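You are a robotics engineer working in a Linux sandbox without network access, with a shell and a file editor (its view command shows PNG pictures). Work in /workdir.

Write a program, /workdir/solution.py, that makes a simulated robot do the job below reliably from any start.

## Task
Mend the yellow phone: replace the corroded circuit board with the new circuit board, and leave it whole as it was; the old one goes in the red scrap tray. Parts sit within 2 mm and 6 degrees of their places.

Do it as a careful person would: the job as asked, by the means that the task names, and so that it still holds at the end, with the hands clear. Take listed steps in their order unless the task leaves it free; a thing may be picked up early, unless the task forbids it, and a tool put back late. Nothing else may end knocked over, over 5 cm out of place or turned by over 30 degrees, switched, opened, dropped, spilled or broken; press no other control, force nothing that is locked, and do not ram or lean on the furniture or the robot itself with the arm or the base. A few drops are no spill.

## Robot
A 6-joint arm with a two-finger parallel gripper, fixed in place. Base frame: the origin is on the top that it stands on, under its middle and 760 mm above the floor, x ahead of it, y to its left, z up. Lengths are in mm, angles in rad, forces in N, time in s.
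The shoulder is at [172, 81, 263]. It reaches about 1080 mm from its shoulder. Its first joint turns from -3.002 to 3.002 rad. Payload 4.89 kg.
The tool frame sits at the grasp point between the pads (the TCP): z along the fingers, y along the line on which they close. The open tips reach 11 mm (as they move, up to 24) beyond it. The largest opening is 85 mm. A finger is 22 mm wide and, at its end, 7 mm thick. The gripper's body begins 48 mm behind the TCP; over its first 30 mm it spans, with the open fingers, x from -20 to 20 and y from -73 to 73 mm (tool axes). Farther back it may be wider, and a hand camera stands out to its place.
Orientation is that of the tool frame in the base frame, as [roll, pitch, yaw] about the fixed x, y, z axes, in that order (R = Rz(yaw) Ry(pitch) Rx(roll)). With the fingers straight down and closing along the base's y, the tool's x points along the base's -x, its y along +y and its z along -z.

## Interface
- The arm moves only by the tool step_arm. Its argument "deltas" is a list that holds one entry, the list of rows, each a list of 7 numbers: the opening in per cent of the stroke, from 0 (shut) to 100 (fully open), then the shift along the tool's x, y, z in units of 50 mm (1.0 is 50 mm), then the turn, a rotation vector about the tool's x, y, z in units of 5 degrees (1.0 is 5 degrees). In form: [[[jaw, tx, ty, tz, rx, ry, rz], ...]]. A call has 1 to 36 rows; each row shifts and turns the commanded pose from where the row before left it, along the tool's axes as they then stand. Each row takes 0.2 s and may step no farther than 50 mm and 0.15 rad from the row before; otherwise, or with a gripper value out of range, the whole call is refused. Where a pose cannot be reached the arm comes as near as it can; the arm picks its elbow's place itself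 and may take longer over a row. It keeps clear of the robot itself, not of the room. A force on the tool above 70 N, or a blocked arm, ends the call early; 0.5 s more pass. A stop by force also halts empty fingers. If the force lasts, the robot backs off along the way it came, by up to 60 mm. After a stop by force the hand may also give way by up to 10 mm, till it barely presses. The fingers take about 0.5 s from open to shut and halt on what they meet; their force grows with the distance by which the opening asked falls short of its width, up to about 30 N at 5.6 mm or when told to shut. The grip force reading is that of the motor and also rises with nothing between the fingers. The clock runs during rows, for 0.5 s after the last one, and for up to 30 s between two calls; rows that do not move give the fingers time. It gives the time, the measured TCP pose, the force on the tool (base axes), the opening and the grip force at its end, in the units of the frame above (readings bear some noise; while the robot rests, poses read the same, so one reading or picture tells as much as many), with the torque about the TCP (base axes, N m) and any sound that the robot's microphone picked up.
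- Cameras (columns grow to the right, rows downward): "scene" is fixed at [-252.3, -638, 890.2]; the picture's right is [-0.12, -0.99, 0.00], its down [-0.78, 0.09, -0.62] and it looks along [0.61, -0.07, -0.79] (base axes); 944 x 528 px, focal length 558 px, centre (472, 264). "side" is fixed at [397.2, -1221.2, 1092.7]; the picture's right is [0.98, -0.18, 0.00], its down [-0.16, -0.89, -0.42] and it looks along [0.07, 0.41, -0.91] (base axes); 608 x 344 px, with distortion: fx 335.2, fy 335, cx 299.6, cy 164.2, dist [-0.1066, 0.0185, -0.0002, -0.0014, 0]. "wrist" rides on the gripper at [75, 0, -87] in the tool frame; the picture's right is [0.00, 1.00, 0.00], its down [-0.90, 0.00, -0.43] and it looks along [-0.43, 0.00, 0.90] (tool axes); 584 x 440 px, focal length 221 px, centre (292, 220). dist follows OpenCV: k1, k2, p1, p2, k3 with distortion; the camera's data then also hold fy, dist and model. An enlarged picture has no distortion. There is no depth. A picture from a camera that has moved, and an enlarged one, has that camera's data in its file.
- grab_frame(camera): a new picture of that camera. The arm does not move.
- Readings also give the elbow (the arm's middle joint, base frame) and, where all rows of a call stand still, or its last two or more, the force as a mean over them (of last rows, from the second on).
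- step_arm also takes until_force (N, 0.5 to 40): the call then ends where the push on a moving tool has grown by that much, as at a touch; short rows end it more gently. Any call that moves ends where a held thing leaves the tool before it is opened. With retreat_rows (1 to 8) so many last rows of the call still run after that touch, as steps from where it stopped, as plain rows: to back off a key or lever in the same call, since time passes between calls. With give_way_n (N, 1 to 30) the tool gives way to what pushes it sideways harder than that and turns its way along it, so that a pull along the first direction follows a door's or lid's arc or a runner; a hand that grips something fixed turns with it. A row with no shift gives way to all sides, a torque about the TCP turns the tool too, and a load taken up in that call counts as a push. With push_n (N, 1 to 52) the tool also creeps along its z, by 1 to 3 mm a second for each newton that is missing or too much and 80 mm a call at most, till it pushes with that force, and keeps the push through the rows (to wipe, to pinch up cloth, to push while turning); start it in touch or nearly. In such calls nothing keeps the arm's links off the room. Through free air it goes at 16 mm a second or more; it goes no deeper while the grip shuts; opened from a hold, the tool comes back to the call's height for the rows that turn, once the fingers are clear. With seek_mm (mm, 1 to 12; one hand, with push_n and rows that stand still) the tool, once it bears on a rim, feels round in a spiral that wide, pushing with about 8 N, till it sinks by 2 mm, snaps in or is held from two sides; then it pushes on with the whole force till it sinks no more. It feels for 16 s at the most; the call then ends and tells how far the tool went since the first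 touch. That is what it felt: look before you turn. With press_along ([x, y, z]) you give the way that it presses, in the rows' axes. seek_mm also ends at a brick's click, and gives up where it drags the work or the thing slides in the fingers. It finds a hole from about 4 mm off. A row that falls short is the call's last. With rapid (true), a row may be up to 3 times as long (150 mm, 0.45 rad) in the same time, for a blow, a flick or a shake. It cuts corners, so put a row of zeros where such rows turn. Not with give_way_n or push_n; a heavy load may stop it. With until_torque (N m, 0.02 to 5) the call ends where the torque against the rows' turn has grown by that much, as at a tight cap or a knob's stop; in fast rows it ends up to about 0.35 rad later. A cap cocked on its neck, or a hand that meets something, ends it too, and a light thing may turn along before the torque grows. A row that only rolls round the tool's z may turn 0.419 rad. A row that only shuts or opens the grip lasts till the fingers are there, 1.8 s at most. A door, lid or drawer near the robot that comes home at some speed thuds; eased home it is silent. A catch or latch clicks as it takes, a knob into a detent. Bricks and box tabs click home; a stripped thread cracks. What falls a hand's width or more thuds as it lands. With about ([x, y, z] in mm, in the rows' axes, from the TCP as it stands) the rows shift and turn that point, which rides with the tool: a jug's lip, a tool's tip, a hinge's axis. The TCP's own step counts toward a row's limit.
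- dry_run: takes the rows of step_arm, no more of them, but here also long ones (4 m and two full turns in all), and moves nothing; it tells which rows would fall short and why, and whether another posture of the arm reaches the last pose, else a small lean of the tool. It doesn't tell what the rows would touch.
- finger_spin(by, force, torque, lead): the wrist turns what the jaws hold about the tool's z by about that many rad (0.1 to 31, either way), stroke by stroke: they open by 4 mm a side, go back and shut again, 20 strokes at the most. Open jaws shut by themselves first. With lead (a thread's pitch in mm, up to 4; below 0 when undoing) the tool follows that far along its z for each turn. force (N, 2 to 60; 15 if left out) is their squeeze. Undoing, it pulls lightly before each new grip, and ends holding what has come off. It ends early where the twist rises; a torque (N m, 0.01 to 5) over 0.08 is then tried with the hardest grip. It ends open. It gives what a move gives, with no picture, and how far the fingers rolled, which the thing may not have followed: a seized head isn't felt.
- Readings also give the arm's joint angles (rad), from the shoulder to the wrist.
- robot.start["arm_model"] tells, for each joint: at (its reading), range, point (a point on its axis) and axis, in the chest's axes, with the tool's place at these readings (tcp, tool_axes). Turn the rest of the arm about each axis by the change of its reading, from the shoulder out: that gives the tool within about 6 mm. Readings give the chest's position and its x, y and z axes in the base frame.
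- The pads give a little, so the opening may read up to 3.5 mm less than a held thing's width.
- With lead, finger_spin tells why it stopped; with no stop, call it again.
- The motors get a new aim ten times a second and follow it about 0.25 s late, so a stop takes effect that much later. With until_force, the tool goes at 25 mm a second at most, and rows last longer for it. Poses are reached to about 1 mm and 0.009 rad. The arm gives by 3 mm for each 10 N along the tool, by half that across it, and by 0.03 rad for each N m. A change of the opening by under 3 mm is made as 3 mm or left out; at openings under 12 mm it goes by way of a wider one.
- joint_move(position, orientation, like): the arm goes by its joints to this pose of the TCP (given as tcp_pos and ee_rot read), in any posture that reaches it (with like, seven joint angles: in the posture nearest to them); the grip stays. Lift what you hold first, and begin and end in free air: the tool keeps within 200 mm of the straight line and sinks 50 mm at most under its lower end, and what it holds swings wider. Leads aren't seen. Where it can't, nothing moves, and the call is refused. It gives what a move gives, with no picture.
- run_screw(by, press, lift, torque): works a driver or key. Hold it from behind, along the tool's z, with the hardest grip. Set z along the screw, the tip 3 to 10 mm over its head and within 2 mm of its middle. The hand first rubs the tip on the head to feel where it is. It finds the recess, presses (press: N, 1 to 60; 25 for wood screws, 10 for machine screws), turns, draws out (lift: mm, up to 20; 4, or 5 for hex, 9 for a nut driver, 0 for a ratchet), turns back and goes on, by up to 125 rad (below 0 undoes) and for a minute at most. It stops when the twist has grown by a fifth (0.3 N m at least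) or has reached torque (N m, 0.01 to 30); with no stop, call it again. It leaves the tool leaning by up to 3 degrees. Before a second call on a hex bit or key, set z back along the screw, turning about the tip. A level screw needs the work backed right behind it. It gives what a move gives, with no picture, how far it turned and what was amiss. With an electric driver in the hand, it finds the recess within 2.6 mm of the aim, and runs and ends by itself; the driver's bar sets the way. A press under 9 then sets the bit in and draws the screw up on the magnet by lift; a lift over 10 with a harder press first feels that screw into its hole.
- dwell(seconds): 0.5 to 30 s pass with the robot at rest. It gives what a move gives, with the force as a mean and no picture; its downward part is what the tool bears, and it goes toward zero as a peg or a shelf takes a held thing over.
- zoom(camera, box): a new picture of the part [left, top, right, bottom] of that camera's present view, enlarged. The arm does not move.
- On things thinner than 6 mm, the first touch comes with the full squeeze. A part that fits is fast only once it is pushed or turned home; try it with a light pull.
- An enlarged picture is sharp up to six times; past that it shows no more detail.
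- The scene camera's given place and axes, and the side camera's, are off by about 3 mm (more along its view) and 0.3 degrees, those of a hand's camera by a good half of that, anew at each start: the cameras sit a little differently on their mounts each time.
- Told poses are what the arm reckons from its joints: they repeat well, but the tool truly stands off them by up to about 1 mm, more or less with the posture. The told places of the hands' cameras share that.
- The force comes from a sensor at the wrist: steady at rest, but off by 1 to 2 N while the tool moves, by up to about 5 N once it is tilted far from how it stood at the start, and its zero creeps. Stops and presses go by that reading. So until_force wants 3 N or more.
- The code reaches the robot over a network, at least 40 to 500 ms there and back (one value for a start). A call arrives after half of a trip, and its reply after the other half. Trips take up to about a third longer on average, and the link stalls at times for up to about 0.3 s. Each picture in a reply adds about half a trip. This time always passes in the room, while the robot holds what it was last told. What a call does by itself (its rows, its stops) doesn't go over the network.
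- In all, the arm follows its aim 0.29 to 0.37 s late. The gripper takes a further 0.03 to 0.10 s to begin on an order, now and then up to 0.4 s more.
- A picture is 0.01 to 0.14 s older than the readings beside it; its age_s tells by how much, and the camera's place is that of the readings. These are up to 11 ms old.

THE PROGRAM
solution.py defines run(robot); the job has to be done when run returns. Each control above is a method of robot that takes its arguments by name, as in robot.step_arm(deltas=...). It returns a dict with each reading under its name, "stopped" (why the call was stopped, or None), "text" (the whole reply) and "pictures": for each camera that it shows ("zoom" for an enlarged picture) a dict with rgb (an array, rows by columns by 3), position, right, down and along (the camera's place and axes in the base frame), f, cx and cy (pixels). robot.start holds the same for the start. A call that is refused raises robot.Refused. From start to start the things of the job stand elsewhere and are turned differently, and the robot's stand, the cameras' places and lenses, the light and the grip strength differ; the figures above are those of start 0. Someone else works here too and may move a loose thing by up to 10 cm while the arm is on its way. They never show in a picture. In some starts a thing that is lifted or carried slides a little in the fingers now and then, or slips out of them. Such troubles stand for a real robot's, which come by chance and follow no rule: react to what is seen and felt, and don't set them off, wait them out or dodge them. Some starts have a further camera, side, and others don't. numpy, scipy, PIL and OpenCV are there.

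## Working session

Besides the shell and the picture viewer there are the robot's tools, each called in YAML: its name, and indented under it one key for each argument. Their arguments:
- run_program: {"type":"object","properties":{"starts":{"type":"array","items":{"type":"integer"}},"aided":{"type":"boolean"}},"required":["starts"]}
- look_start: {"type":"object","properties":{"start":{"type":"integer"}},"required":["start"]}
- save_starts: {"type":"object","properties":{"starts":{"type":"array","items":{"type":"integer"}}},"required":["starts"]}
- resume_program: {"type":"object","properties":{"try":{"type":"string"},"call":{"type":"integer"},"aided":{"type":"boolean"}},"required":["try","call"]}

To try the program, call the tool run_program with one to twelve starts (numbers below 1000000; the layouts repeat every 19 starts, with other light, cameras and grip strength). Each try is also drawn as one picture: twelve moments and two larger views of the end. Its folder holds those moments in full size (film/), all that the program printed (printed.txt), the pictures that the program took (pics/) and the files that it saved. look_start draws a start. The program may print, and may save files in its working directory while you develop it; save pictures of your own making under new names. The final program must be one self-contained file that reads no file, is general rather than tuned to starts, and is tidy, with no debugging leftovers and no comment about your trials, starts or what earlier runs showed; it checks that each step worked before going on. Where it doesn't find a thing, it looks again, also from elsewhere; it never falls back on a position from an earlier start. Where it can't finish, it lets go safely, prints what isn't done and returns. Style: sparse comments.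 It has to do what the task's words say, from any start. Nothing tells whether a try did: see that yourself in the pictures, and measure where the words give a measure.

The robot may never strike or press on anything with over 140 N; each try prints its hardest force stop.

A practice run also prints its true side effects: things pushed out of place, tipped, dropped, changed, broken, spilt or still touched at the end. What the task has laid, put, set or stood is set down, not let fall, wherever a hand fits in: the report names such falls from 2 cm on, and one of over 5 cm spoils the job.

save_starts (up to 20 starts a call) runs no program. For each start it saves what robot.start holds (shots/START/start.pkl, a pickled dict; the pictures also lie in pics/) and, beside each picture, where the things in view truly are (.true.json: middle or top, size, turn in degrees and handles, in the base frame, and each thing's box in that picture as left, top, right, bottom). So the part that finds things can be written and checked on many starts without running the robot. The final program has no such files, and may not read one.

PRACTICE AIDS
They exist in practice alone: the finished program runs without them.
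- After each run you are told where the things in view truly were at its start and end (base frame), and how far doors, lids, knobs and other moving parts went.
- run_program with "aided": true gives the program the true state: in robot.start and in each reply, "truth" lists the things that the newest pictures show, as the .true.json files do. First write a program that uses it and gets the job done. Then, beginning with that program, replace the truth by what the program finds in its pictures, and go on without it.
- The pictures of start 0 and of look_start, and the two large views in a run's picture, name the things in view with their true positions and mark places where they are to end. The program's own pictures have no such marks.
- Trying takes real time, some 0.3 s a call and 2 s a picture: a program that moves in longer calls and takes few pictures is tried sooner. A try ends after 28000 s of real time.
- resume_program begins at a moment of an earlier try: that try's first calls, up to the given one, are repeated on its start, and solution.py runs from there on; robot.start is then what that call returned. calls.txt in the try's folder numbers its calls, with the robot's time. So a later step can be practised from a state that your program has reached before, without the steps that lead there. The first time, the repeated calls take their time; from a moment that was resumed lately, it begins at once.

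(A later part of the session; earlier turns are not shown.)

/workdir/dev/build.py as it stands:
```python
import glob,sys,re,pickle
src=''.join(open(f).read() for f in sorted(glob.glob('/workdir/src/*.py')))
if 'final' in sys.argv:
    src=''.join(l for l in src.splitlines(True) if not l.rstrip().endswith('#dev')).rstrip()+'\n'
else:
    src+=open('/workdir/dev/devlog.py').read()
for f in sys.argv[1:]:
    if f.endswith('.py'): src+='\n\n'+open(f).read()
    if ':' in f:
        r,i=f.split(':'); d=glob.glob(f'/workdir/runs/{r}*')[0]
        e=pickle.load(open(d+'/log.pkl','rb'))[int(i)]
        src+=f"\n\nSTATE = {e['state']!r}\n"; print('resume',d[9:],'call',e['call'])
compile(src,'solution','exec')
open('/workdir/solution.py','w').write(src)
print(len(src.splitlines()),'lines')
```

View /tmp/m.png

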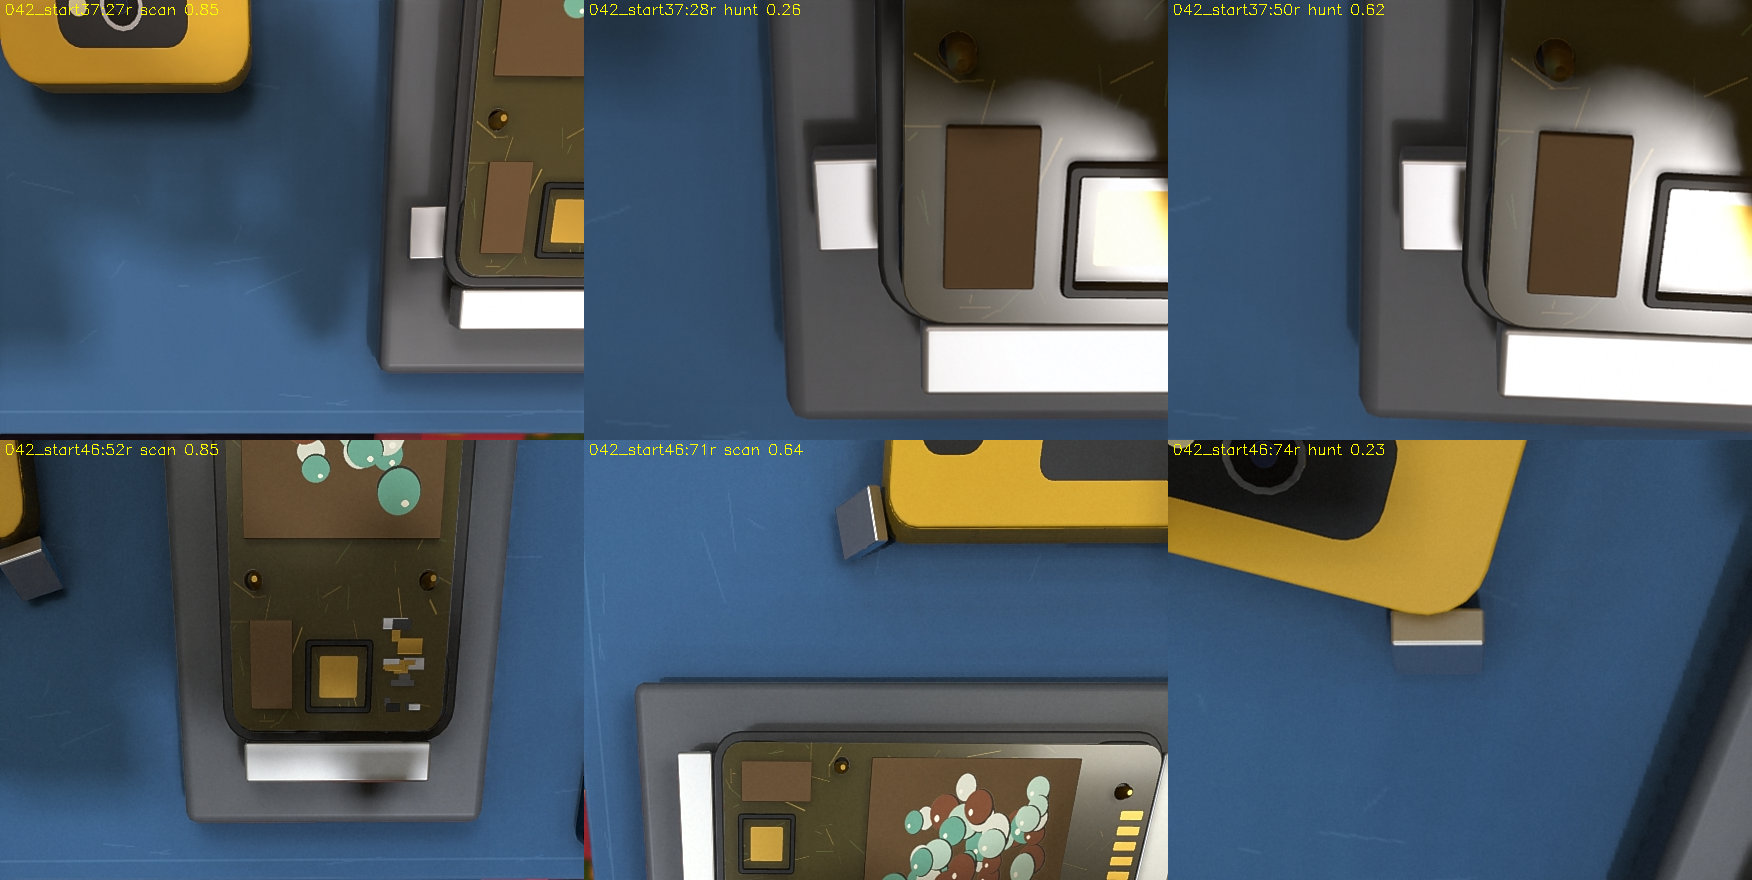

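```bash
cd /workdir; python dev/build.py
```

```text
1728 lines
```

run_program:
  starts: [49,50,51,52,53,54,55,56,57,58,59,60]

```text
start 49: the program ran to its end; ended at 429 s after 263 calls; force stops 0; side effects: none; picture: runs/043_start49/film.png
truly, at the start (base frame, mm): new circuit board middle [425.0, -20.0, 17.0], turned 180.0 degrees; phone shell middle [630.0, -20.0, 43.0], turned 180.0 degrees; red scrap tray top [830.0, -20.0, 12.0], turned 180.0 degrees; warming plate middle [240.0, -380.0, 35.0], turned -178.0 degrees; wallet flap middle [595.0, -389.0, 13.0], turned to 0.0 degrees (shut 178.0, open 0.0); temperature dial middle [222.0, -263.0, 30.0], turned to 0.0 degrees (shut 0.0, open 120.0); phone middle [617.0, -548.0, 24.0], turned 178.0 degrees; warming plate switch middle [185.0, -272.0, 31.0], turned to -12.0 degrees (shut -12.0, open 12.0); phone middle [618.0, -552.0, 16.0], turned 178.0 degrees; screw dish middle [325.0, -165.0, 7.0], turned 180.0 degrees; bit wallet middle [698.0, -395.0, 18.0], turned 177.0 degrees
truly, at the end (base frame, mm): new circuit board middle [630.0, -20.0, 40.0], turned -180.0 degrees; phone shell middle [630.0, -20.0, 43.0], turned 180.0 degrees; corroded circuit board middle [830.0, -20.0, 14.0], turned -180.0 degrees; red scrap tray top [830.0, -20.0, 12.0], turned -180.0 degrees; scrap tray middle [830.0, -20.0, 19.0], turned -180.0 degrees; phone holder middle [630.0, -20.0, 26.0], turned 180.0 degrees; blue repair mat middle [630.0, -10.0, 8.0], turned -180.0 degrees; opening strip middle [869.0, -329.0, 12.0], turned -175.0 degrees; phone leaflet middle [1143.0, -88.0, 133.0], turned 170.0 degrees; speaker module middle [1028.0, -261.0, 18.0], turned -180.0 degrees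; tweezer leg middle [918.0, -339.0, 16.0], turned to -0.0 degrees (shut 0.0, open 3.0); tweezers middle [918.0, -348.0, 12.0], turned 164.0 degrees; pointed spudger middle [897.0, -380.0, 15.0], turned -171.0 degrees; opened phone middle [1028.0, -324.0, 16.0], turned -180.0 degrees; dust brush middle [889.0, -402.0, 15.0], turned -172.0 degrees; bit wallet middle [698.0, -395.0, 18.0], turned 177.0 degrees
truly, parts that move: wallet flap turns from 178 (shut) to 0 (open) degrees: 0 at the start, 0 to 0 on the way, 0 at the end; temperature dial turns from 0 (shut) to 120 (open) degrees: 0 at the start, 0 to 0 on the way, 0 at the end; warming plate switch turns from -12 (shut) to 12 (open) degrees: -12 at the start, -12 to -12 on the way, -12 at the end; tweezer leg turns from 0 (shut) to 3 (open) degrees: -0 at the start, -0 to -0 on the way, -0 at the end; battery clip turns from 0 (shut) to 100 (open) degrees: -0 at the start, -0 to -0 on the way, -0 at the end
115 CLING
118 CLING
220 blocked new board [ 0.62  0.74 -5.89]
227 FOUND new board [-205.    0.   16.] [ 0. -0. -0.]
The phone is mended.

start 50: the program ran to its end; ended at 312 s after 249 calls; force stops 0; side effects: none; picture: runs/043_start50/film.png
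truly, at the start (base frame, mm): new circuit board middle [425.0, -20.0, 17.0], turned 180.0 degrees; phone shell middle [630.0, -20.0, 43.0], turned 180.0 degrees; red scrap tray top [830.0, -20.0, 12.0], turned 180.0 degrees; phone holder middle [630.0, -20.0, 26.0], turned 180.0 degrees; blue repair mat middle [630.0, -10.0, 8.0], turned 180.0 degrees; scrap tray middle [830.0, -20.0, 19.0], turned 180.0 degrees
truly, at the end (base frame, mm): new circuit board middle [630.0, -20.0, 40.0], turned -180.0 degrees; phone shell middle [630.0, -20.0, 43.0], turned -180.0 degrees; corroded circuit board middle [830.0, -20.0, 14.0], turned -180.0 degrees; red scrap tray top [830.0, -20.0, 12.0], turned -180.0 degrees; scrap tray middle [830.0, -20.0, 19.0], turned -180.0 degrees; phone holder middle [630.0, -20.0, 26.0], turned 180.0 degrees; blue repair mat middle [630.0, -10.0, 8.0], turned -180.0 degrees; phone leaflet middle [1123.0, -126.0, 133.0], turned 175.0 degrees; opening strip middle [869.0, -329.0, 12.0], turned -175.0 degrees; speaker module middle [1028.0, -261.0, 18.0], turned -180.0 degrees; tweezer leg middle [918.0, -339.0, 16.0], turned to -0.0 degrees (shut 0.0, open 3.0); tweezers middle [918.0, -348.0, 12.0], turned 164.0 degrees; pointed spudger middle [897.0, -380.0, 15.0], turned -171.0 degrees; opened phone middle [1028.0, -324.0, 16.0], turned -180.0 degrees; dust brush middle [889.0, -402.0, 15.0], turned -172.0 degrees; bit wallet middle [698.0, -395.0, 18.0], turned 177.0 degrees
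truly, parts that move: wallet flap turns from 178 (shut) to 0 (open) degrees: 0 at the start, 0 to 0 on the way, 0 at the end; tweezer leg turns from 0 (shut) to 3 (open) degrees: -0 at the start, -0 to -0 on the way, -0 at the end
The phone is mended.

start 51: the program ran to its end; ended at 389 s after 269 calls; force stops 0; side effects: none; picture: runs/043_start51/film.png
truly, at the start (base frame, mm): new circuit board middle [425.0, -20.0, 17.0], turned 180.0 degrees; phone shell middle [630.0, -20.0, 43.0], turned 180.0 degrees; red scrap tray top [830.0, -20.0, 12.0], turned 180.0 degrees; phone holder middle [630.0, -20.0, 26.0], turned 180.0 degrees; blue repair mat middle [630.0, -10.0, 8.0], turned 180.0 degrees
truly, at the end (base frame, mm): new circuit board middle [631.0, -21.0, 40.0], turned 180.0 degrees; phone shell middle [630.0, -20.0, 43.0], turned 180.0 degrees; corroded circuit board middle [831.0, -20.0, 14.0], turned 180.0 degrees; red scrap tray top [830.0, -20.0, 12.0], turned -180.0 degrees; scrap tray middle [830.0, -20.0, 19.0], turned -180.0 degrees; phone holder middle [630.0, -20.0, 26.0], turned 180.0 degrees; blue repair mat middle [630.0, -10.0, 8.0], turned -180.0 degrees; opening strip middle [869.0, -329.0, 12.0], turned -175.0 degrees; speaker module middle [1028.0, -261.0, 18.0], turned -180.0 degrees; tweezer leg middle [918.0, -339.0, 16.0], turned to -0.0 degrees (shut 0.0, open 3.0); tweezers middle [918.0, -348.0, 12.0], turned 164.0 degrees; phone leaflet middle [1168.0, -74.0, 133.0], turned -172.0 degrees; pointed spudger middle [897.0, -380.0, 15.0], turned -171.0 degrees; opened phone middle [1028.0, -324.0, 16.0], turned -180.0 degrees; dust brush middle [889.0, -402.0, 15.0], turned -172.0 degrees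; bit wallet middle [698.0, -395.0, 18.0], turned 177.0 degrees
truly, parts that move: wallet flap turns from 178 (shut) to 0 (open) degrees: 0 at the start, 0 to 0 on the way, 0 at the end; tweezer leg turns from 0 (shut) to 3 (open) degrees: -0 at the start, -0 to -0 on the way, -0 at the end; temperature dial turns from 0 (shut) to 120 (open) degrees: 0 at the start, 0 to 0 on the way, 0 at the end
309 SLIP battery
310 STOP [97.9   9.34 76.57] stopped in row 1: the held thing left the tool; th
315 FOUND battery [97. 10. 14.] [-1. -1. -0.]
The phone is mended.

start 52: the program ran to its end; ended at 354 s after 250 calls; force stops 0; side effects: none; picture: runs/043_start52/film.png
truly, at the start (base frame, mm): new circuit board middle [244.0, 216.0, 17.0], turned -135.0 degrees; phone shell middle [389.0, 361.0, 43.0], turned -135.0 degrees; red scrap tray top [530.0, 502.0, 12.0], turned -135.0 degrees; wallet flap middle [625.0, 75.0, 13.0], turned to 0.0 degrees (shut 178.0, open 0.0); bit wallet middle [702.0, 144.0, 18.0], turned -138.0 degrees; phone middle [753.0, -21.0, 24.0], turned -137.0 degrees; phone middle [757.0, -24.0, 16.0], turned -137.0 degrees; screw dish middle [276.0, 42.0, 7.0], turned -135.0 degrees; warming plate middle [368.0, -170.0, 35.0], turned -133.0 degrees
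truly, at the end (base frame, mm): new circuit board middle [388.0, 361.0, 40.0], turned -135.0 degrees; phone shell middle [388.0, 360.0, 43.0], turned -135.0 degrees; corroded circuit board middle [530.0, 502.0, 14.0], turned -135.0 degrees; red scrap tray top [530.0, 502.0, 12.0], turned -135.0 degrees; scrap tray middle [530.0, 502.0, 19.0], turned -135.0 degrees; phone holder middle [388.0, 360.0, 26.0], turned -135.0 degrees; blue repair mat middle [382.0, 368.0, 8.0], turned -135.0 degrees; phone leaflet middle [779.0, 679.0, 133.0], turned -126.0 degrees; opening strip middle [777.0, 311.0, 12.0], turned -130.0 degrees; speaker module middle [840.0, 471.0, 18.0], turned -135.0 degrees; tweezer leg middle [818.0, 339.0, 16.0], turned to -0.0 degrees (shut 0.0, open 3.0); tweezers middle [824.0, 333.0, 12.0], turned -151.0 degrees; pointed spudger middle [832.0, 295.0, 15.0], turned -126.0 degrees; opened phone middle [885.0, 427.0, 16.0], turned -135.0 degrees; dust brush middle [842.0, 274.0, 15.0], turned -127.0 degrees; bit wallet middle [702.0, 144.0, 18.0], turned -138.0 degrees
truly, parts that move: wallet flap turns from 178 (shut) to 0 (open) degrees: 0 at the start, 0 to 0 on the way, 0 at the end; tweezer leg turns from 0 (shut) to 3 (open) degrees: -0 at the start, -0 to -0 on the way, -0 at the end; temperature dial turns from 0 (shut) to 120 (open) degrees: 0 at the start, 0 to 0 on the way, 0 at the end; warming plate switch turns from -12 (shut) to 12 (open) degrees: -12 at the start, -12 to -12 on the way, -12 at the end
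126 STOP [-84.86 -54.68  75.03] stopped in row 4: the held thing left the tool; th
126 SLIP camera block
132 FOUND camera block [-85. -55.  12.] [ 1.  2. -1.]
The phone is mended.

start 53: the program ran to its end; ended at 331 s after 249 calls; force stops 0; side effects: none; picture: runs/043_start53/film.png
truly, at the start (base frame, mm): new circuit board middle [425.0, -20.0, 17.0], turned 180.0 degrees; phone shell middle [630.0, -20.0, 43.0], turned 180.0 degrees; red scrap tray top [830.0, -20.0, 12.0], turned 180.0 degrees
truly, at the end (base frame, mm): new circuit board middle [630.0, -20.0, 40.0], turned -180.0 degrees; phone shell middle [630.0, -20.0, 43.0], turned -180.0 degrees; corroded circuit board middle [829.0, -20.0, 14.0], turned 180.0 degrees; red scrap tray top [829.0, -20.0, 12.0], turned 180.0 degrees; scrap tray middle [829.0, -20.0, 19.0], turned 180.0 degrees; phone holder middle [630.0, -20.0, 26.0], turned -180.0 degrees; blue repair mat middle [630.0, -10.0, 8.0], turned -180.0 degrees; opening strip middle [869.0, -329.0, 12.0], turned -175.0 degrees; phone leaflet middle [1144.0, -86.0, 133.0], turned 174.0 degrees; speaker module middle [1028.0, -261.0, 18.0], turned -180.0 degrees; tweezer leg middle [918.0, -339.0, 16.0], turned to -0.0 degrees (shut 0.0, open 3.0); tweezers middle [918.0, -348.0, 12.0], turned 164.0 degrees; pointed spudger middle [897.0, -380.0, 15.0], turned -171.0 degrees; opened phone middle [1028.0, -324.0, 16.0], turned -180.0 degrees; dust brush middle [889.0, -402.0, 15.0], turned -172.0 degrees; bit wallet middle [698.0, -395.0, 18.0], turned 177.0 degrees
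truly, parts that move: wallet flap turns from 178 (shut) to 0 (open) degrees: 0 at the start, 0 to 0 on the way, 0 at the end; tweezer leg turns from 0 (shut) to 3 (open) degrees: -0 at the start, -0 to -0 on the way, -0 at the end; temperature dial turns from 0 (shut) to 120 (open) degrees: 0 at the start, 0 to 0 on the way, 0 at the end; warming plate switch turns from -12 (shut) to 12 (open) degrees: -12 at the start, -12 to -12 on the way, -12 at the end
The phone is mended.

start 54: the program ran to its end; ended at 364 s after 249 calls; force stops 0; side effects: none; picture: runs/043_start54/film.png
truly, at the start (base frame, mm): new circuit board middle [425.0, -20.0, 17.0], turned 180.0 degrees; phone shell middle [630.0, -20.0, 43.0], turned 180.0 degrees; red scrap tray top [830.0, -20.0, 12.0], turned 180.0 degrees; screw dish middle [325.0, -165.0, 7.0], turned 180.0 degrees; temperature dial middle [222.0, -263.0, 30.0], turned to 0.0 degrees (shut 0.0, open 120.0); warming plate middle [240.0, -380.0, 35.0], turned -178.0 degrees; warming plate switch middle [185.0, -272.0, 31.0], turned to -12.0 degrees (shut -12.0, open 12.0); wallet flap middle [595.0, -389.0, 13.0], turned to 0.0 degrees (shut 178.0, open 0.0); phone holder middle [630.0, -20.0, 26.0], turned 180.0 degrees; blue repair mat middle [630.0, -10.0, 8.0], turned 180.0 degrees; bit wallet middle [698.0, -395.0, 18.0], turned 177.0 degrees; battery charger middle [60.0, -290.0, 27.0], turned 177.0 degrees
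truly, at the end (base frame, mm): new circuit board middle [631.0, -20.0, 40.0], turned -180.0 degrees; phone shell middle [630.0, -20.0, 43.0], turned 180.0 degrees; corroded circuit board middle [831.0, -19.0, 14.0], turned 180.0 degrees; red scrap tray top [831.0, -20.0, 12.0], turned -180.0 degrees; scrap tray middle [831.0, -20.0, 19.0], turned -180.0 degrees; phone holder middle [630.0, -20.0, 26.0], turned 180.0 degrees; blue repair mat middle [630.0, -10.0, 8.0], turned -180.0 degrees; phone leaflet middle [1136.0, -85.0, 133.0], turned 178.0 degrees; opening strip middle [869.0, -329.0, 12.0], turned -175.0 degrees; speaker module middle [1028.0, -261.0, 18.0], turned -180.0 degrees; tweezer leg middle [918.0, -339.0, 16.0], turned to -0.0 degrees (shut 0.0, open 3.0); tweezers middle [918.0, -348.0, 12.0], turned 164.0 degrees; pointed spudger middle [897.0, -380.0, 15.0], turned -171.0 degrees; opened phone middle [1028.0, -324.0, 16.0], turned -180.0 degrees; dust brush middle [889.0, -402.0, 15.0], turned -172.0 degrees; bit wallet middle [698.0, -395.0, 18.0], turned 177.0 degrees
truly, parts that move: temperature dial turns from 0 (shut) to 120 (open) degrees: 0 at the start, 0 to 0 on the way, 0 at the end; warming plate switch turns from -12 (shut) to 12 (open) degrees: -12 at the start, -12 to -12 on the way, -12 at the end; wallet flap turns from 178 (shut) to 0 (open) degrees: 0 at the start, 0 to 0 on the way, 0 at the end; tweezer leg turns from 0 (shut) to 3 (open) degrees: -0 at the start, -0 to -0 on the way, -0 at the end; charger switch turns from -12 (shut) to 12 (open) degrees: -12 at the start, -12 to -12 on the way, -12 at the end
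The phone is mended.

start 55: the program ran to its end; ended at 369 s after 287 calls; force stops 0; side effects: none; picture: runs/043_start55/film.png
truly, at the start (base frame, mm): new circuit board middle [322.0, -350.0, 17.0], turned 135.0 degrees; phone shell middle [467.0, -495.0, 43.0], turned 135.0 degrees; red scrap tray top [608.0, -636.0, 12.0], turned 135.0 degrees; phone holder middle [467.0, -495.0, 26.0], turned 135.0 degrees; blue repair mat middle [474.0, -488.0, 8.0], turned 135.0 degrees; screw dish middle [148.0, -382.0, 7.0], turned 135.0 degrees; scrap tray middle [608.0, -636.0, 19.0], turned 135.0 degrees
truly, at the end (base frame, mm): new circuit board middle [467.0, -495.0, 40.0], turned 135.0 degrees; phone shell middle [467.0, -495.0, 43.0], turned 135.0 degrees; corroded circuit board middle [609.0, -636.0, 14.0], turned 135.0 degrees; red scrap tray top [608.0, -637.0, 12.0], turned 135.0 degrees; scrap tray middle [608.0, -637.0, 19.0], turned 135.0 degrees; phone holder middle [467.0, -495.0, 26.0], turned 135.0 degrees; blue repair mat middle [474.0, -488.0, 8.0], turned 135.0 degrees; opening strip middle [417.0, -883.0, 12.0], turned 140.0 degrees; speaker module middle [577.0, -947.0, 18.0], turned 135.0 degrees; tweezer leg middle [445.0, -924.0, 16.0], turned to -0.0 degrees (shut 0.0, open 3.0); tweezers middle [438.0, -930.0, 12.0], turned 119.0 degrees; phone leaflet middle [826.0, -896.0, 133.0], turned 150.0 degrees; pointed spudger middle [401.0, -938.0, 15.0], turned 144.0 degrees; opened phone middle [533.0, -991.0, 16.0], turned 135.0 degrees; dust brush middle [380.0, -948.0, 15.0], turned 143.0 degrees; bit wallet middle [250.0, -808.0, 18.0], turned 132.0 degrees
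truly, parts that move: wallet flap turns from 178 (shut) to 0 (open) degrees: 0 at the start, 0 to 0 on the way, 0 at the end; tweezer leg turns from 0 (shut) to 3 (open) degrees: -0 at the start, -0 to -0 on the way, -0 at the end
90 CLING
92 CLING
The phone is mended.

start 56: the program ran to its end; ended at 394 s after 307 calls; force stops 0; side effects: none; picture: runs/043_start56/film.png
truly, at the start (base frame, mm): new circuit board middle [425.0, -20.0, 17.0], turned 180.0 degrees; phone shell middle [630.0, -20.0, 43.0], turned 180.0 degrees; red scrap tray top [830.0, -20.0, 12.0], turned 180.0 degrees; phone holder middle [630.0, -20.0, 26.0], turned 180.0 degrees; blue repair mat middle [630.0, -10.0, 8.0], turned 180.0 degrees; screw dish middle [325.0, -165.0, 7.0], turned 180.0 degrees; temperature dial middle [222.0, -263.0, 30.0], turned to 0.0 degrees (shut 0.0, open 120.0)
truly, at the end (base frame, mm): new circuit board middle [630.0, -20.0, 40.0], turned -180.0 degrees; phone shell middle [630.0, -20.0, 43.0], turned -180.0 degrees; corroded circuit board middle [830.0, -20.0, 14.0], turned -180.0 degrees; red scrap tray top [830.0, -20.0, 12.0], turned 180.0 degrees; scrap tray middle [830.0, -20.0, 19.0], turned 180.0 degrees; phone holder middle [630.0, -20.0, 26.0], turned -180.0 degrees; blue repair mat middle [630.0, -10.0, 8.0], turned -180.0 degrees; opening strip middle [869.0, -329.0, 12.0], turned -175.0 degrees; speaker module middle [1028.0, -261.0, 18.0], turned -180.0 degrees; phone leaflet middle [1146.0, -71.0, 133.0], turned 178.0 degrees; tweezer leg middle [918.0, -339.0, 16.0], turned to -0.0 degrees (shut 0.0, open 3.0); tweezers middle [918.0, -348.0, 12.0], turned 164.0 degrees; pointed spudger middle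 [897.0, -380.0, 15.0], turned -171.0 degrees; opened phone middle [1028.0, -324.0, 16.0], turned -180.0 degrees; dust brush middle [889.0, -402.0, 15.0], turned -172.0 degrees; bit wallet middle [698.0, -395.0, 18.0], turned 177.0 degrees
truly, parts that move: temperature dial turns from 0 (shut) to 120 (open) degrees: 0 at the start, 0 to 0 on the way, 0 at the end; wallet flap turns from 178 (shut) to 0 (open) degrees: 0 at the start, 0 to 0 on the way, 0 at the end; tweezer leg turns from 0 (shut) to 3 (open) degrees: -0 at the start, -0 to -0 on the way, -0 at the end; charger switch turns from -12 (shut) to 12 (open) degrees: -12 at the start, -12 to -12 on the way, -12 at the end
The phone is mended.

start 57: the program ran to its end; ended at 366 s after 249 calls; force stops 0; side effects: none; picture: runs/043_start57/film.png
truly, at the start (base frame, mm): new circuit board middle [322.0, -350.0, 17.0], turned 135.0 degrees; phone shell middle [467.0, -495.0, 43.0], turned 135.0 degrees; red scrap tray top [608.0, -636.0, 12.0], turned 135.0 degrees; warming plate middle [-64.0, -474.0, 35.0], turned 137.0 degrees; temperature dial middle [6.0, -378.0, 30.0], turned to 0.0 degrees (shut 0.0, open 120.0); wallet flap middle [181.0, -731.0, 13.0], turned to 0.0 degrees (shut 178.0, open 0.0); phone middle [85.0, -859.0, 24.0], turned 133.0 degrees; screw dish middle [148.0, -382.0, 7.0], turned 135.0 degrees; phone middle [82.0, -863.0, 16.0], turned 133.0 degrees; battery clip middle [-151.0, -304.0, 53.0], turned to -0.0 degrees (shut 0.0, open 100.0)
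truly, at the end (base frame, mm): new circuit board middle [466.0, -495.0, 40.0], turned 135.0 degrees; phone shell middle [467.0, -495.0, 43.0], turned 135.0 degrees; corroded circuit board middle [609.0, -636.0, 14.0], turned 135.0 degrees; red scrap tray top [608.0, -637.0, 12.0], turned 135.0 degrees; scrap tray middle [608.0, -637.0, 19.0], turned 135.0 degrees; phone holder middle [467.0, -495.0, 26.0], turned 135.0 degrees; blue repair mat middle [474.0, -488.0, 8.0], turned 135.0 degrees; phone leaflet middle [792.0, -882.0, 133.0], turned 127.0 degrees; opening strip middle [417.0, -883.0, 12.0], turned 140.0 degrees; speaker module middle [577.0, -947.0, 18.0], turned 135.0 degrees; tweezer leg middle [445.0, -924.0, 16.0], turned to -0.0 degrees (shut 0.0, open 3.0); tweezers middle [438.0, -930.0, 12.0], turned 119.0 degrees; pointed spudger middle [401.0, -938.0, 15.0], turned 144.0 degrees; opened phone middle [533.0, -991.0, 16.0], turned 135.0 degrees; dust brush middle [380.0, -948.0, 15.0], turned 143.0 degrees; bit wallet middle [250.0, -808.0, 18.0], turned 132.0 degrees
truly, parts that move: temperature dial turns from 0 (shut) to 120 (open) degrees: 0 at the start, 0 to 0 on the way, 0 at the end; wallet flap turns from 178 (shut) to 0 (open) degrees: 0 at the start, 0 to 0 on the way, 0 at the end; battery clip turns from 0 (shut) to 100 (open) degrees: -0 at the start, -0 to -0 on the way, -0 at the end; tweezer leg turns from 0 (shut) to 3 (open) degrees: -0 at the start, -0 to -0 on the way, -0 at the end; charger switch turns from -12 (shut) to 12 (open) degrees: -12 at the start, -12 to -12 on the way, -12 at the end
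The phone is mended.

start 58: the program ran to its end; ended at 329 s after 253 calls; force stops 0; side effects: none; picture: runs/043_start58/film.png
truly, at the start (base frame, mm): new circuit board middle [425.0, -20.0, 17.0], turned 180.0 degrees; phone shell middle [630.0, -20.0, 43.0], turned 180.0 degrees; red scrap tray top [830.0, -20.0, 12.0], turned 180.0 degrees; phone holder middle [630.0, -20.0, 26.0], turned 180.0 degrees; blue repair mat middle [630.0, -10.0, 8.0], turned 180.0 degrees; scrap tray middle [830.0, -20.0, 19.0], turned 180.0 degrees; screw dish middle [325.0, -165.0, 7.0], turned 180.0 degrees
truly, at the end (base frame, mm): new circuit board middle [630.0, -20.0, 40.0], turned -180.0 degrees; phone shell middle [630.0, -20.0, 43.0], turned -180.0 degrees; corroded circuit board middle [830.0, -20.0, 14.0], turned -180.0 degrees; red scrap tray top [830.0, -20.0, 12.0], turned 180.0 degrees; scrap tray middle [830.0, -20.0, 19.0], turned 180.0 degrees; phone holder middle [630.0, -20.0, 26.0], turned -180.0 degrees; blue repair mat middle [630.0, -10.0, 8.0], turned -180.0 degrees; opening strip middle [869.0, -329.0, 12.0], turned -175.0 degrees; speaker module middle [1028.0, -261.0, 18.0], turned -180.0 degrees; tweezer leg middle [918.0, -339.0, 16.0], turned to -0.0 degrees (shut 0.0, open 3.0); tweezers middle [918.0, -348.0, 12.0], turned 164.0 degrees; phone leaflet middle [1163.0, -78.0, 133.0], turned -180.0 degrees; pointed spudger middle [897.0, -380.0, 15.0], turned -171.0 degrees; opened phone middle [1028.0, -324.0, 16.0], turned -180.0 degrees; dust brush middle [889.0, -402.0, 15.0], turned -172.0 degrees; bit wallet middle [698.0, -395.0, 18.0], turned 177.0 degrees
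truly, parts that move: wallet flap turns from 178 (shut) to 0 (open) degrees: 0 at the start, 0 to 0 on the way, 0 at the end; temperature dial turns from 0 (shut) to 120 (open) degrees: 0 at the start, 0 to 0 on the way, 0 at the end; tweezer leg turns from 0 (shut) to 3 (open) degrees: -0 at the start, -0 to -0 on the way, -0 at the end
92 CLING
94 CLING
The phone is mended.

start 59: the program ran to its end; ended at 338 s after 250 calls; force stops 0; side effects: none; picture: runs/043_start59/film.png
truly, at the start (base frame, mm): new circuit board middle [357.0, -385.0, 17.0], turned 135.0 degrees; phone shell middle [502.0, -530.0, 43.0], turned 135.0 degrees; red scrap tray top [643.0, -672.0, 12.0], turned 135.0 degrees; screw dish middle [184.0, -417.0, 7.0], turned 135.0 degrees; temperature dial middle [42.0, -414.0, 30.0], turned to 0.0 degrees (shut 0.0, open 120.0); warming plate switch middle [9.0, -394.0, 31.0], turned to -12.0 degrees (shut -12.0, open 12.0); warming plate middle [-28.0, -509.0, 35.0], turned 137.0 degrees; battery clip middle [-116.0, -339.0, 53.0], turned to -0.0 degrees (shut 0.0, open 100.0); battery charger middle [-92.0, -318.0, 27.0], turned 132.0 degrees; charger switch middle [-57.0, -246.0, 23.0], turned to -12.0 degrees (shut -12.0, open 12.0); wallet flap middle [217.0, -767.0, 13.0], turned to 0.0 degrees (shut 178.0, open 0.0); phone holder middle [502.0, -530.0, 26.0], turned 135.0 degrees; blue repair mat middle [509.0, -523.0, 8.0], turned 135.0 degrees
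truly, at the end (base frame, mm): new circuit board middle [502.0, -531.0, 40.0], turned 135.0 degrees; phone shell middle [502.0, -530.0, 43.0], turned 135.0 degrees; corroded circuit board middle [643.0, -671.0, 14.0], turned 135.0 degrees; red scrap tray top [643.0, -671.0, 12.0], turned 135.0 degrees; scrap tray middle [643.0, -671.0, 19.0], turned 135.0 degrees; phone holder middle [502.0, -530.0, 26.0], turned 135.0 degrees; blue repair mat middle [509.0, -523.0, 8.0], turned 135.0 degrees; phone leaflet middle [795.0, -953.0, 133.0], turned 139.0 degrees; opening strip middle [452.0, -918.0, 12.0], turned 140.0 degrees; speaker module middle [613.0, -982.0, 18.0], turned 135.0 degrees; tweezer leg middle [480.0, -959.0, 16.0], turned to -0.0 degrees (shut 0.0, open 3.0); tweezers middle [474.0, -966.0, 12.0], turned 119.0 degrees; pointed spudger middle [436.0, -974.0, 15.0], turned 144.0 degrees; opened phone middle [568.0, -1027.0, 16.0], turned 135.0 degrees; dust brush middle [415.0, -983.0, 15.0], turned 143.0 degrees; bit wallet middle [285.0, -844.0, 18.0], turned 132.0 degrees
truly, parts that move: temperature dial turns from 0 (shut) to 120 (open) degrees: 0 at the start, 0 to 0 on the way, 0 at the end; warming plate switch turns from -12 (shut) to 12 (open) degrees: -12 at the start, -12 to -12 on the way, -12 at the end; battery clip turns from 0 (shut) to 100 (open) degrees: -0 at the start, -0 to -0 on the way, -0 at the end; charger switch turns from -12 (shut) to 12 (open) degrees: -12 at the start, -12 to -12 on the way, -12 at the end; wallet flap turns from 178 (shut) to 0 (open) degrees: 0 at the start, 0 to 0 on the way, 0 at the end; tweezer leg turns from 0 (shut) to 3 (open) degrees: -0 at the start, -0 to -0 on the way, -0 at the end
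The phone is mended.

start 60: the program ran to its end; ended at 474 s after 284 calls; force stops 0; side effects: none; picture: runs/043_start60/film.png
truly, at the start (base frame, mm): new circuit board middle [357.0, -385.0, 17.0], turned 135.0 degrees; phone shell middle [502.0, -530.0, 43.0], turned 135.0 degrees; red scrap tray top [643.0, -672.0, 12.0], turned 135.0 degrees; phone holder middle [502.0, -530.0, 26.0], turned 135.0 degrees; blue repair mat middle [509.0, -523.0, 8.0], turned 135.0 degrees
truly, at the end (base frame, mm): new circuit board middle [502.0, -531.0, 40.0], turned 135.0 degrees; phone shell middle [502.0, -530.0, 43.0], turned 135.0 degrees; corroded circuit board middle [643.0, -671.0, 14.0], turned 135.0 degrees; red scrap tray top [643.0, -671.0, 12.0], turned 135.0 degrees; scrap tray middle [643.0, -671.0, 19.0], turned 135.0 degrees; phone holder middle [502.0, -530.0, 26.0], turned 135.0 degrees; blue repair mat middle [509.0, -523.0, 8.0], turned 135.0 degrees; opening strip middle [452.0, -918.0, 12.0], turned 140.0 degrees; phone leaflet middle [831.0, -925.0, 133.0], turned 117.0 degrees; speaker module middle [613.0, -982.0, 18.0], turned 135.0 degrees; tweezer leg middle [480.0, -959.0, 16.0], turned to -0.0 degrees (shut 0.0, open 3.0); tweezers middle [474.0, -966.0, 12.0], turned 119.0 degrees; pointed spudger middle [436.0, -974.0, 15.0], turned 144.0 degrees; opened phone middle [568.0, -1027.0, 16.0], turned 135.0 degrees; dust brush middle [415.0, -983.0, 15.0], turned 143.0 degrees; bit wallet middle [285.0, -844.0, 18.0], turned 132.0 degrees
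truly, parts that move: wallet flap turns from 178 (shut) to 0 (open) degrees: 0 at the start, 0 to 0 on the way, 0 at the end; tweezer leg turns from 0 (shut) to 3 (open) degrees: -0 at the start, -0 to -0 on the way, -0 at the end
140 STOP [-84.98 -55.31  75.49] stopped in row 4: the held thing left the tool; th
140 SLIP camera block
146 FOUND block on its lens [-73. -54.  15.] [ 2.  0. -1.]
192 FOUND block on its side [-85. -55.  21.] [  2.  -3. -90.]
The phone is mended.
```

```bash
cd /workdir; for s in 55 56; do echo == $s; grep '^##' runs/043_start$s/trace.txt | awk '$2>150' | grep -E 'bear|press|sits|in hand' | cut -c4-140; done; echo == 49; grep -A14 'grasp new board' runs/043_start49/trace.txt | head -24 | cut -c1-210
```

```text
== 55
180 c133 [30] in hand new board [0.1 0.2 0.8] r[ 0.1 -1.7  0.1] 0.95 
185 c136 bear new board [-0.47 -0.25  4.78] [-0.3  1.3  2.3] 
190 c141 sits new board [-0.1  -0.5   1.33] 2.73
190 c141 sits new board [-0.1  -0.5   1.33] 2.73
224 c167 [37] in hand new board [ 0.1 -0.2  1.1] r[ 0.2 -1.9  0.1] 0.97 
229 c170 bear new board [ 0.19 -0.07  3.69] [0.  1.2 2.6] 
234 c175 sits new board [ 0.34 -0.1   0.19] 0.45
246 c184 [40] in hand camera block [ 0.4 -0.2 -0. ] r[ 0.1 -0.   0.1] 1.00 
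251 c187 bear camera block [ 0.15 -0.08  0.45] [-0.3  1.2  2.7] 
255 c192 sits camera block [0.07 0.11 0.24] 0.48
266 c200 [43] in hand camera cover [ 0.2 -0.2  0.9] r[-0.3  0.1  0.2] 0.96 
271 c203 bear camera cover [ 0.17 -0.32  1.13] [0.  1.6 2.1] 
276 c208 sits camera cover [0.51 0.27 1.21] 0.35
281 c212 press 3 -0.35 5.50 0.00 
282 c213 press 6 -1.45 10.80 0.00 snap
284 c216 sits camera cover [-0.03  0.04  0.06] 0.32
295 c224 [47] in hand loudspeaker [ 0.1 -0.2  0.1] r[ 0.4 -0.  -0.2] 0.92 
300 c227 bear loudspeaker [-0.13 -0.67  1.32] [0.9 1.  2.3] 
304 c232 sits loudspeaker [-0.16  0.03  1.85] 0.94
309 c236 press 3 0.07 5.90 0.00 
310 c237 press 6 -1.13 11.10 0.00 snap
312 c240 sits loudspeaker [0.12 0.14 0.34] 0.96
323 c248 [51] in hand battery [0.1 0.  0.3] r[-0.1 -0.1  0. ] 1.00 
328 c251 bear battery [ 0.07 -0.15  0.36] [0.1 1.7 2.2] 
333 c256 sits battery [0.32 0.03 0.76] 0.31
344 c264 [54] in hand shell [ 0.2 -0.1  0.8] r[-0.1 -0.1  0. ] 1.00 
349 c267 bear shell [ 0.23 -0.13  1.03] [0.  1.7 2.7] 
354 c272 sits shell [ 0.18 -0.09  1.33] 0.13
359 c276 press 3 -0.65 6.00 0.00 
360 c277 press 6 -0.95 13.30 0.00 
360 c278 press 8 -1.05 16.10 0.00 
361 c279 press 10 -1.95 20.20 0.00 snap
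363 c282 sits shell [ 0.18 -0.03  0.45] 0.18
== 56
180 c129 [28] in hand new board [ 0.4 -0.1  1.2] r[ 0.2 -2.7  0.1] 0.97 
185 c132 bear new board [ 0.2  -0.81  3.67] [-0.5  0.1  3.3] 
190 c137 sits new board [ 0.48 -0.52  0.07] 0.26
202 c146 [31] in hand camera block [0.6 0.1 0. ] r[ 0.3  0.  -0. ] 1.00 
207 c149 bear camera block [ 0.32  0.29 -0.36] [-0.6  0.1  3.1] 
212 c154 sits camera block [ 0.19  0.22 -0.58] 0.48
224 c162 [34] in hand camera cover [0.4 0.3 0.8] r[-0.6 -0.1  0.5] 0.97 
228 c165 bear camera cover [ 0.42 -0.08  1.85] [-0.8  0.4  0.4] 
232 c170 sits camera cover [0.33 0.1  1.31] 0.51
238 c174 press 3 -0.46 6.10 0.00 
238 c175 press 6 -1.56 12.10 0.00 snap
241 c178 sits camera cover [0.06 0.4  1.79] 0.53
241 c178 sits camera cover [0.06 0.4  1.79] 0.53
245 c181 press 3 -1.06 6.40 0.00 snappop
247 c184 sits camera cover [ 0.42 -0.03  1.27] 0.33
247 c184 sits camera cover [ 0.42 -0.03  1.27] 0.33
251 c187 press 3 -0.54 5.60 0.00 snappop
253 c190 sits camera cover [ 0.41 -0.13  1.19] 0.42
253 c190 sits camera cover [ 0.41 -0.13  1.19] 0.42
275 c209 sits new board [ 0.44 -0.56 -0.04] 0.17
278 c212 sits camera block [ 0.09 -0.11 -0.68] 0.41
289 c220 [46] in hand camera cover [ 0.4 -0.5  0.5] r[-0.4  0.3  0.4] 0.96 
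294 c223 bear camera cover [ 0.45 -0.79  1.09] [-0.9  0.   3.4] 
299 c228 sits camera cover [ 0.45 -0.59  1.1 ] 0.37
304 c232 press 3 -0.30 6.20 0.00 
304 c233 press 6 -1.40 11.40 0.00 snap
306 c236 sits camera cover [ 0.18 -0.69 -0.04] 0.50
318 c244 [50] in hand loudspeaker [0.5 0.2 0.3] r[0.8 0.  0.5] 0.99 
323 c247 bear loudspeaker [ 0.45 -0.33  1.21] [-0.4  0.   3.6] 
328 c252 sits loudspeaker [ 0.17 -0.43  1.49] 1.13
333 c256 press 3 0.07 5.70 0.00 
334 c257 press 6 -0.93 12.00 0.00 snap
336 c260 sits loudspeaker [ 0.23 -0.37 -0.07] 0.78
347 c268 [54] in hand battery [ 0.4 -0.1 -0.1] r[-0.1 -0.2  0.1] 1.00 
352 c271 bear battery [ 0.15  0.13 -0.06] [-0.9  0.1  3.8] 
357 c276 sits battery [0.35 0.23 0.47] 0.33
368 c284 [57] in hand shell [0.4 0.3 0.4] r[-0.  -0.2 -0.1] 1.00 
374 c287 bear shell [ 0.25 -0.04  1.07] [-0.8  0.2  3.5] 
379 c292 sits shell [0.14 0.27 1.37] 0.09
384 c296 press 3 -0.60 5.90 0.00 
385 c297 press 6 -0.90 13.00 0.00 
386 c298 press 8 -1.30 16.20 0.00 
387 c299 press 10 -2.30 19.00 0.00 snap
389 c302 sits shell [ 0.47 -0.33 -0.28] 0.04
== 49
## 213 c125 grasp new board [ 0.   -0.   53.06] [0. 0. 0.] 60.00
216.1 c126 [-205.49    0.82   67.55] [3.141, 0.002, 1.571] F[0.3, 1.0, -0.1] M[-0.14, 0.06, -0.03] w60.2 g0.1    |J[-0.428, 0.237, 0.0, 2.541, 2.779, 1.571, 1.143]
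## 216 c127 [29] see new board [-205.1   -0.7   16.3] r[ 0.1 -0.  -0. ] 0.98 
219.8 c128 [-204.39   -0.08   35.05] [3.14, 0.0, 1.571] F[-0.1, 0.7, 1.2] M[-0.12, -0.07, 0.0] w60.2 g0.2 {'until_force': 6} stopped in row 10: the force on the tool changed by as much   |J[-0.429, 0.37, 0.0, 2
## 220 c128 blocked new board [ 0.62  0.74 -5.89]
221.0 c129 [-204.49   -0.28   67.15] [3.141, 0.002, 1.571] F[-0.1, 0.5, 0.4] M[-0.09, -0.03, -0.03] w60.2 g0.1    |J[-0.428, 0.239, 0.0, 2.539, 2.78, 1.571, 1.143]
222.8 c130 [-204.77  -70.18  149.55] [3.141, 0.0, 1.571] F[-0.1, 0.6, 0.2] M[-0.09, -0.01, -0.03] w85.1 g0.1    |J[-0.606, -0.014, 0.0, 2.44, 2.426, 1.571, 0.965]
## 223 c131 [30] scan new board [-205.1   -0.1   16.2] r[ 0.4  0.6 -0. ] 0.98 
227.0 c132 [-204.79   -9.78   85.25] [-3.14, 0.002, 1.571] F[-0.3, -0.1, 0.4] M[0.0, -0.07, -0.04] w85.1 g0.2    |J[-0.454, 0.173, 0.0, 2.525, 2.698, 1.573, 1.117]
## 227 c133 [31] hunt new board [-205.1   -0.2   16.4] r[ 0.3 -0.3 -0. ] 0.97 0.98 gap -0.3
## 227 c133 FOUND new board [-205.    0.   16.] [ 0. -0. -0.]
229.5 c134 [-204.57  -69.58  149.75] [-3.14, 0.0, 1.571] F[0.0, 0.7, -0.2] M[-0.11, 0.01, 0.0] w85.1 g0.1    |J[-0.604, -0.014, 0.0, 2.44, 2.426, 1.571, 0.967]
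## 230 c135 [32] review shell [-133.8   46.    22. ] r[ 0.  -0.2 -1.3] 0.96 0.10
## 230 c135 grasp new board [ 0.   -0.   54.06] [-0. -0.  0.] 55.00
232.3 c136 [-204.99   -0.28   68.95] [3.14, -0.005, 1.571] F[-0.2, 0.7, 0.2] M[-0.12, -0.03, 0.02] w55.0 g0.1    |J[-0.435, 0.232, 0.0, 2.541, 2.772, 1.566, 1.138]
## 232 c137 [33] see new board [-204.9   -0.4   16.5] r[ 0.2 -0.3 -0. ] 0.97 
236.0 c138 [-204.59   -0.28   31.25] [3.138, -0.005, 1.571] F[0.0, 0.7, 0.7] M[-0.11, 0.03, 0.02] w54.7 g0.0 {'until_force': 6}   |J[-0.433, 0.384, 0.0, 2.552, 2.937, 1.566, 1.138]
238.4 c139 [-204.29   -0.18   30.75] [3.14, -0.005, 1.571] F[0.0, 1.0, 1.2] M[-0.13, 0.03, 0.0] w50.9 g43.2    |J[-0.433, 0.386, 0.0, 2.55, 2.936, 1.566, 1.14]
240.6 c140 [-204.39    0.22   38.45] [3.14, -0.005, 1.571] F[-0.1, 0.4, -0.2] M[-0.08, 0.0, 0.0] w50.9 g43.4    |J[-0.433, 0.354, 0.0, 2.55, 2.902, 1.566, 1.14]
241.8 c141 [-204.99    0.12   69.65] [3.14, -0.005, 1.569] F[0.2, 0.3, -0.5] M[-0.04, 0.03, -0.01] w50.9 g43.2    |J[-0.433, 0.229, 0.0, 2.539, 2.766, 1.566, 1.14]
244.2 c142 [ 0.71 -0.22 69.55] [3.14, 0.002, 1.569] F[-0.4, 0.7, -0.3] M[-0.12, -0.05, -0.02] w50.9 g43.3    |J[-0.271, 0.546, 0.0, 1.958, 2.506, 1.573, 1.3]
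## 244 c143 [34] in hand new board [-0.2 -0.   0.6] r[-0.  -1.8  0. ] 0.97 
246.2 c144 [ 0.61 -0.12 64.45] [3.14, 0.002, 1.569] F[0.2, 0.6, 0.2] M[-0.12, 0.03, -0.01] w50.9 g43.0    |J[-0.271, 0.557, 0.0, 1.958, 2.519, 1.573, 1.3]
249.4 c145 [ 0.61 -0.02 56.55] [3.14, 0.002, 1.569] F[0.4, 0.6, 0.9] M[-0.1, 0.06, 0.03] w50.9 g43.0 {'until_force': 4.0} stopped in row 11: the force on the tool changed by as much   |J[-0.271, 0.572, 0.0, 1.9
```

```bash
cd /workdir; awk '/in hand camera cover/{c++} c==1' runs/043_start56/trace.txt | head -42 | sed 's/|J.*//' | cut -c1-200; grep -l 'snappop' runs/*/trace.txt
```

```text
## 224 c162 [34] in hand camera cover [0.4 0.3 0.8] r[-0.6 -0.1  0.5] 0.97 
224.8 c163 [ -0.01 -37.2   68.36] [3.138, -0.008, 1.562] F[-0.4, 0.2, 0.3] M[-0.03, -0.03, 0.02] w51.3 g32.2    
226.8 c164 [ -0.7  -37.1   63.46] [3.138, -0.008, 1.562] F[-1.2, 0.1, 0.4] M[-0.03, -0.11, 0.0] w51.3 g32.9 {'until_force': 4.0} stopped in row 7: the force on the tool changed by as much a  
227.8 c165 [ -0.8  -37.1   62.86] [3.138, -0.008, 1.562] F[-0.8, 0.4, 0.4] M[-0.06, -0.06, 0.0] w51.3 g33.0    
## 228 c165 bear camera cover [ 0.42 -0.08  1.85] [-0.8  0.4  0.4] 
228.7 c166 [ -0.8  -37.    63.66] [3.138, -0.008, 1.562] F[-0.5, 0.1, 0.0] M[-0.01, -0.06, 0.0] w51.3 g32.4    
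230.3 c167 [ -0.7  -37.    63.66] [3.138, -0.008, 1.562] F[-0.3, 0.0, 0.6] M[0.0, -0.02, 0.01] w58.5 g0.0    
231.2 c168 [ -0.9  -37.    73.46] [3.138, -0.008, 1.562] F[-0.3, 0.3, 0.0] M[-0.03, -0.04, -0.01] w58.5 g0.1    
232.4 c169 [ -0.8  -36.9   73.56] [-3.138, -0.001, 1.571] F[0.1, 0.1, -0.1] M[-0.02, 0.03, 0.0] w61.2 g0.1    
## 232 c170 [35] see camera cover [ -0.2 -37.   48.9] r[ 0.  -0.4 -0.3] 1.00 
## 232 c170 sits camera cover [0.33 0.1  1.31] 0.51
233.5 c171 [ -0.3  -36.4   77.16] [-3.14, -0.001, 1.571] F[-0.3, 0.3, -0.4] M[-0.03, -0.04, 0.0] w61.2 g0.1    
234.6 c172 [  0.1  -36.9   77.16] [-3.14, -0.001, 1.571] F[0.1, 0.1, -0.3] M[0.0, 0.03, 0.0] w0.0 g26.8    
236.6 c173 [  0.1  -37.    72.66] [-3.14, -0.001, 1.571] F[-0.4, 0.3, 1.0] M[-0.05, -0.03, 0.01] w0.0 g23.0 {'until_force': 4.0} stopped in row 6: the force on the tool changed by as much a  
237.6 c174 [  0.2  -37.    72.26] [-3.14, -0.001, 1.573] F[-2.5, 0.5, 7.1] M[-0.01, -0.03, 0.03] w0.0 g22.4    
## 238 c174 press 3 -0.46 6.10 0.00 
238.5 c175 [  0.2  -36.9   71.16] [-3.138, 0.0, 1.571] F[-4.5, 1.5, 13.1] M[-0.05, 0.08, 0.01] w0.0 g23.4   snap 
## 238 c175 press 6 -1.56 12.10 0.00 snap
239.4 c176 [  0.3  -36.8   78.06] [-3.14, -0.001, 1.571] F[-0.2, -0.1, -0.2] M[0.02, -0.01, -0.01] w0.0 g26.3   pop 
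240.6 c177 [  0.3  -37.    76.36] [-3.14, -0.001, 1.571] F[-0.2, 0.4, 0.2] M[-0.05, 0.0, 0.01] w60.0 g0.0    
## 241 c178 [36] see camera cover [ -0.4 -36.7  49.4] r[ 0.4 -0.3 -0.2] 1.00 
## 241 c178 sits camera cover [0.06 0.4  1.79] 0.53
## 241 c178 sits camera cover [0.06 0.4  1.79] 0.53
241.9 c179 [ -0.53 -45.3   77.46] [-3.14, -0.001, 1.573] F[-0.2, 0.6, 0.0] M[-0.08, 0.0, 0.01] w0.0 g24.1    
243.8 c180 [ -0.23 -45.3   72.66] [-3.14, -0.001, 1.571] F[-0.1, 0.4, 0.9] M[-0.07, -0.03, 0.01] w0.0 g23.1 {'until_force': 4.0} stopped in row 6: the force on the tool changed by as much a  
244.8 c181 [ -0.13 -45.3   72.36] [-3.14, -0.001, 1.573] F[-1.7, 0.8, 7.3] M[-0.04, 0.01, 0.02] w0.0 g22.9    
## 245 c181 press 3 -1.06 6.40 0.00 snappop
245.7 c182 [ -0.13 -45.2   77.96] [-3.14, -0.001, 1.571] F[-0.8, 0.4, 0.1] M[-0.05, -0.1, 0.0] w0.0 g24.2    
246.9 c183 [ -0.2  -36.7   77.16] [3.14, 0.004, 1.571] F[-0.5, 0.2, 0.1] M[-0.02, -0.05, 0.01] w60.0 g0.1    
## 247 c184 [37] see camera cover [ -0.1 -37.1  48.9] r[ 0.1 -0.2 -0.3] 0.99 
## 247 c184 sits camera cover [ 0.42 -0.03  1.27] 0.33
## 247 c184 sits camera cover [ 0.42 -0.03  1.27] 0.33
248.2 c185 [  0.02 -27.8   76.86] [-3.142, 0.002, 1.571] F[-0.4, -0.2, 0.1] M[0.04, -0.04, 0.0] w0.0 g26.9    
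250.0 c186 [  0.62 -28.5   72.46] [-3.142, 0.002, 1.571] F[-0.5, 0.1, 1.6] M[-0.02, -0.03, 0.01] w0.0 g22.8 {'until_force': 4.0} stopped in row 6: the force on the tool changed by as much a  
251.0 c187 [  0.62 -28.5   72.16] [-3.142, 0.004, 1.571] F[-2.1, 1.0, 7.2] M[-0.05, 0.04, 0.01] w0.0 g23.3    
## 251 c187 press 3 -0.54 5.60 0.00 snappop
251.9 c188 [  0.32 -28.1   77.96] [-3.142, 0.002, 1.571] F[-0.2, 0.4, -0.2] M[-0.06, -0.02, 0.0] w0.0 g26.3    
253.1 c189 [  0.2  -36.9   76.06] [-3.142, 0.002, 1.571] F[-0.3, 0.3, -0.2] M[-0.04, -0.01, 0.0] w60.4 g0.0    
## 253 c190 [38] see camera cover [ -0.1 -37.2  48.8] r[ 0.1 -0.3 -0.3] 0.99 
## 253 c190 sits camera cover [ 0.41 -0.13  1.19] 0.42
## 253 c190 sits camera cover [ 0.41 -0.13  1.19] 0.42
## 253 c190 grasp camera cover [ 0.34  0.12 62.53] [ 0.31 -0.11 -0.  ] 60.00
runs/043_start56/trace.txt
```

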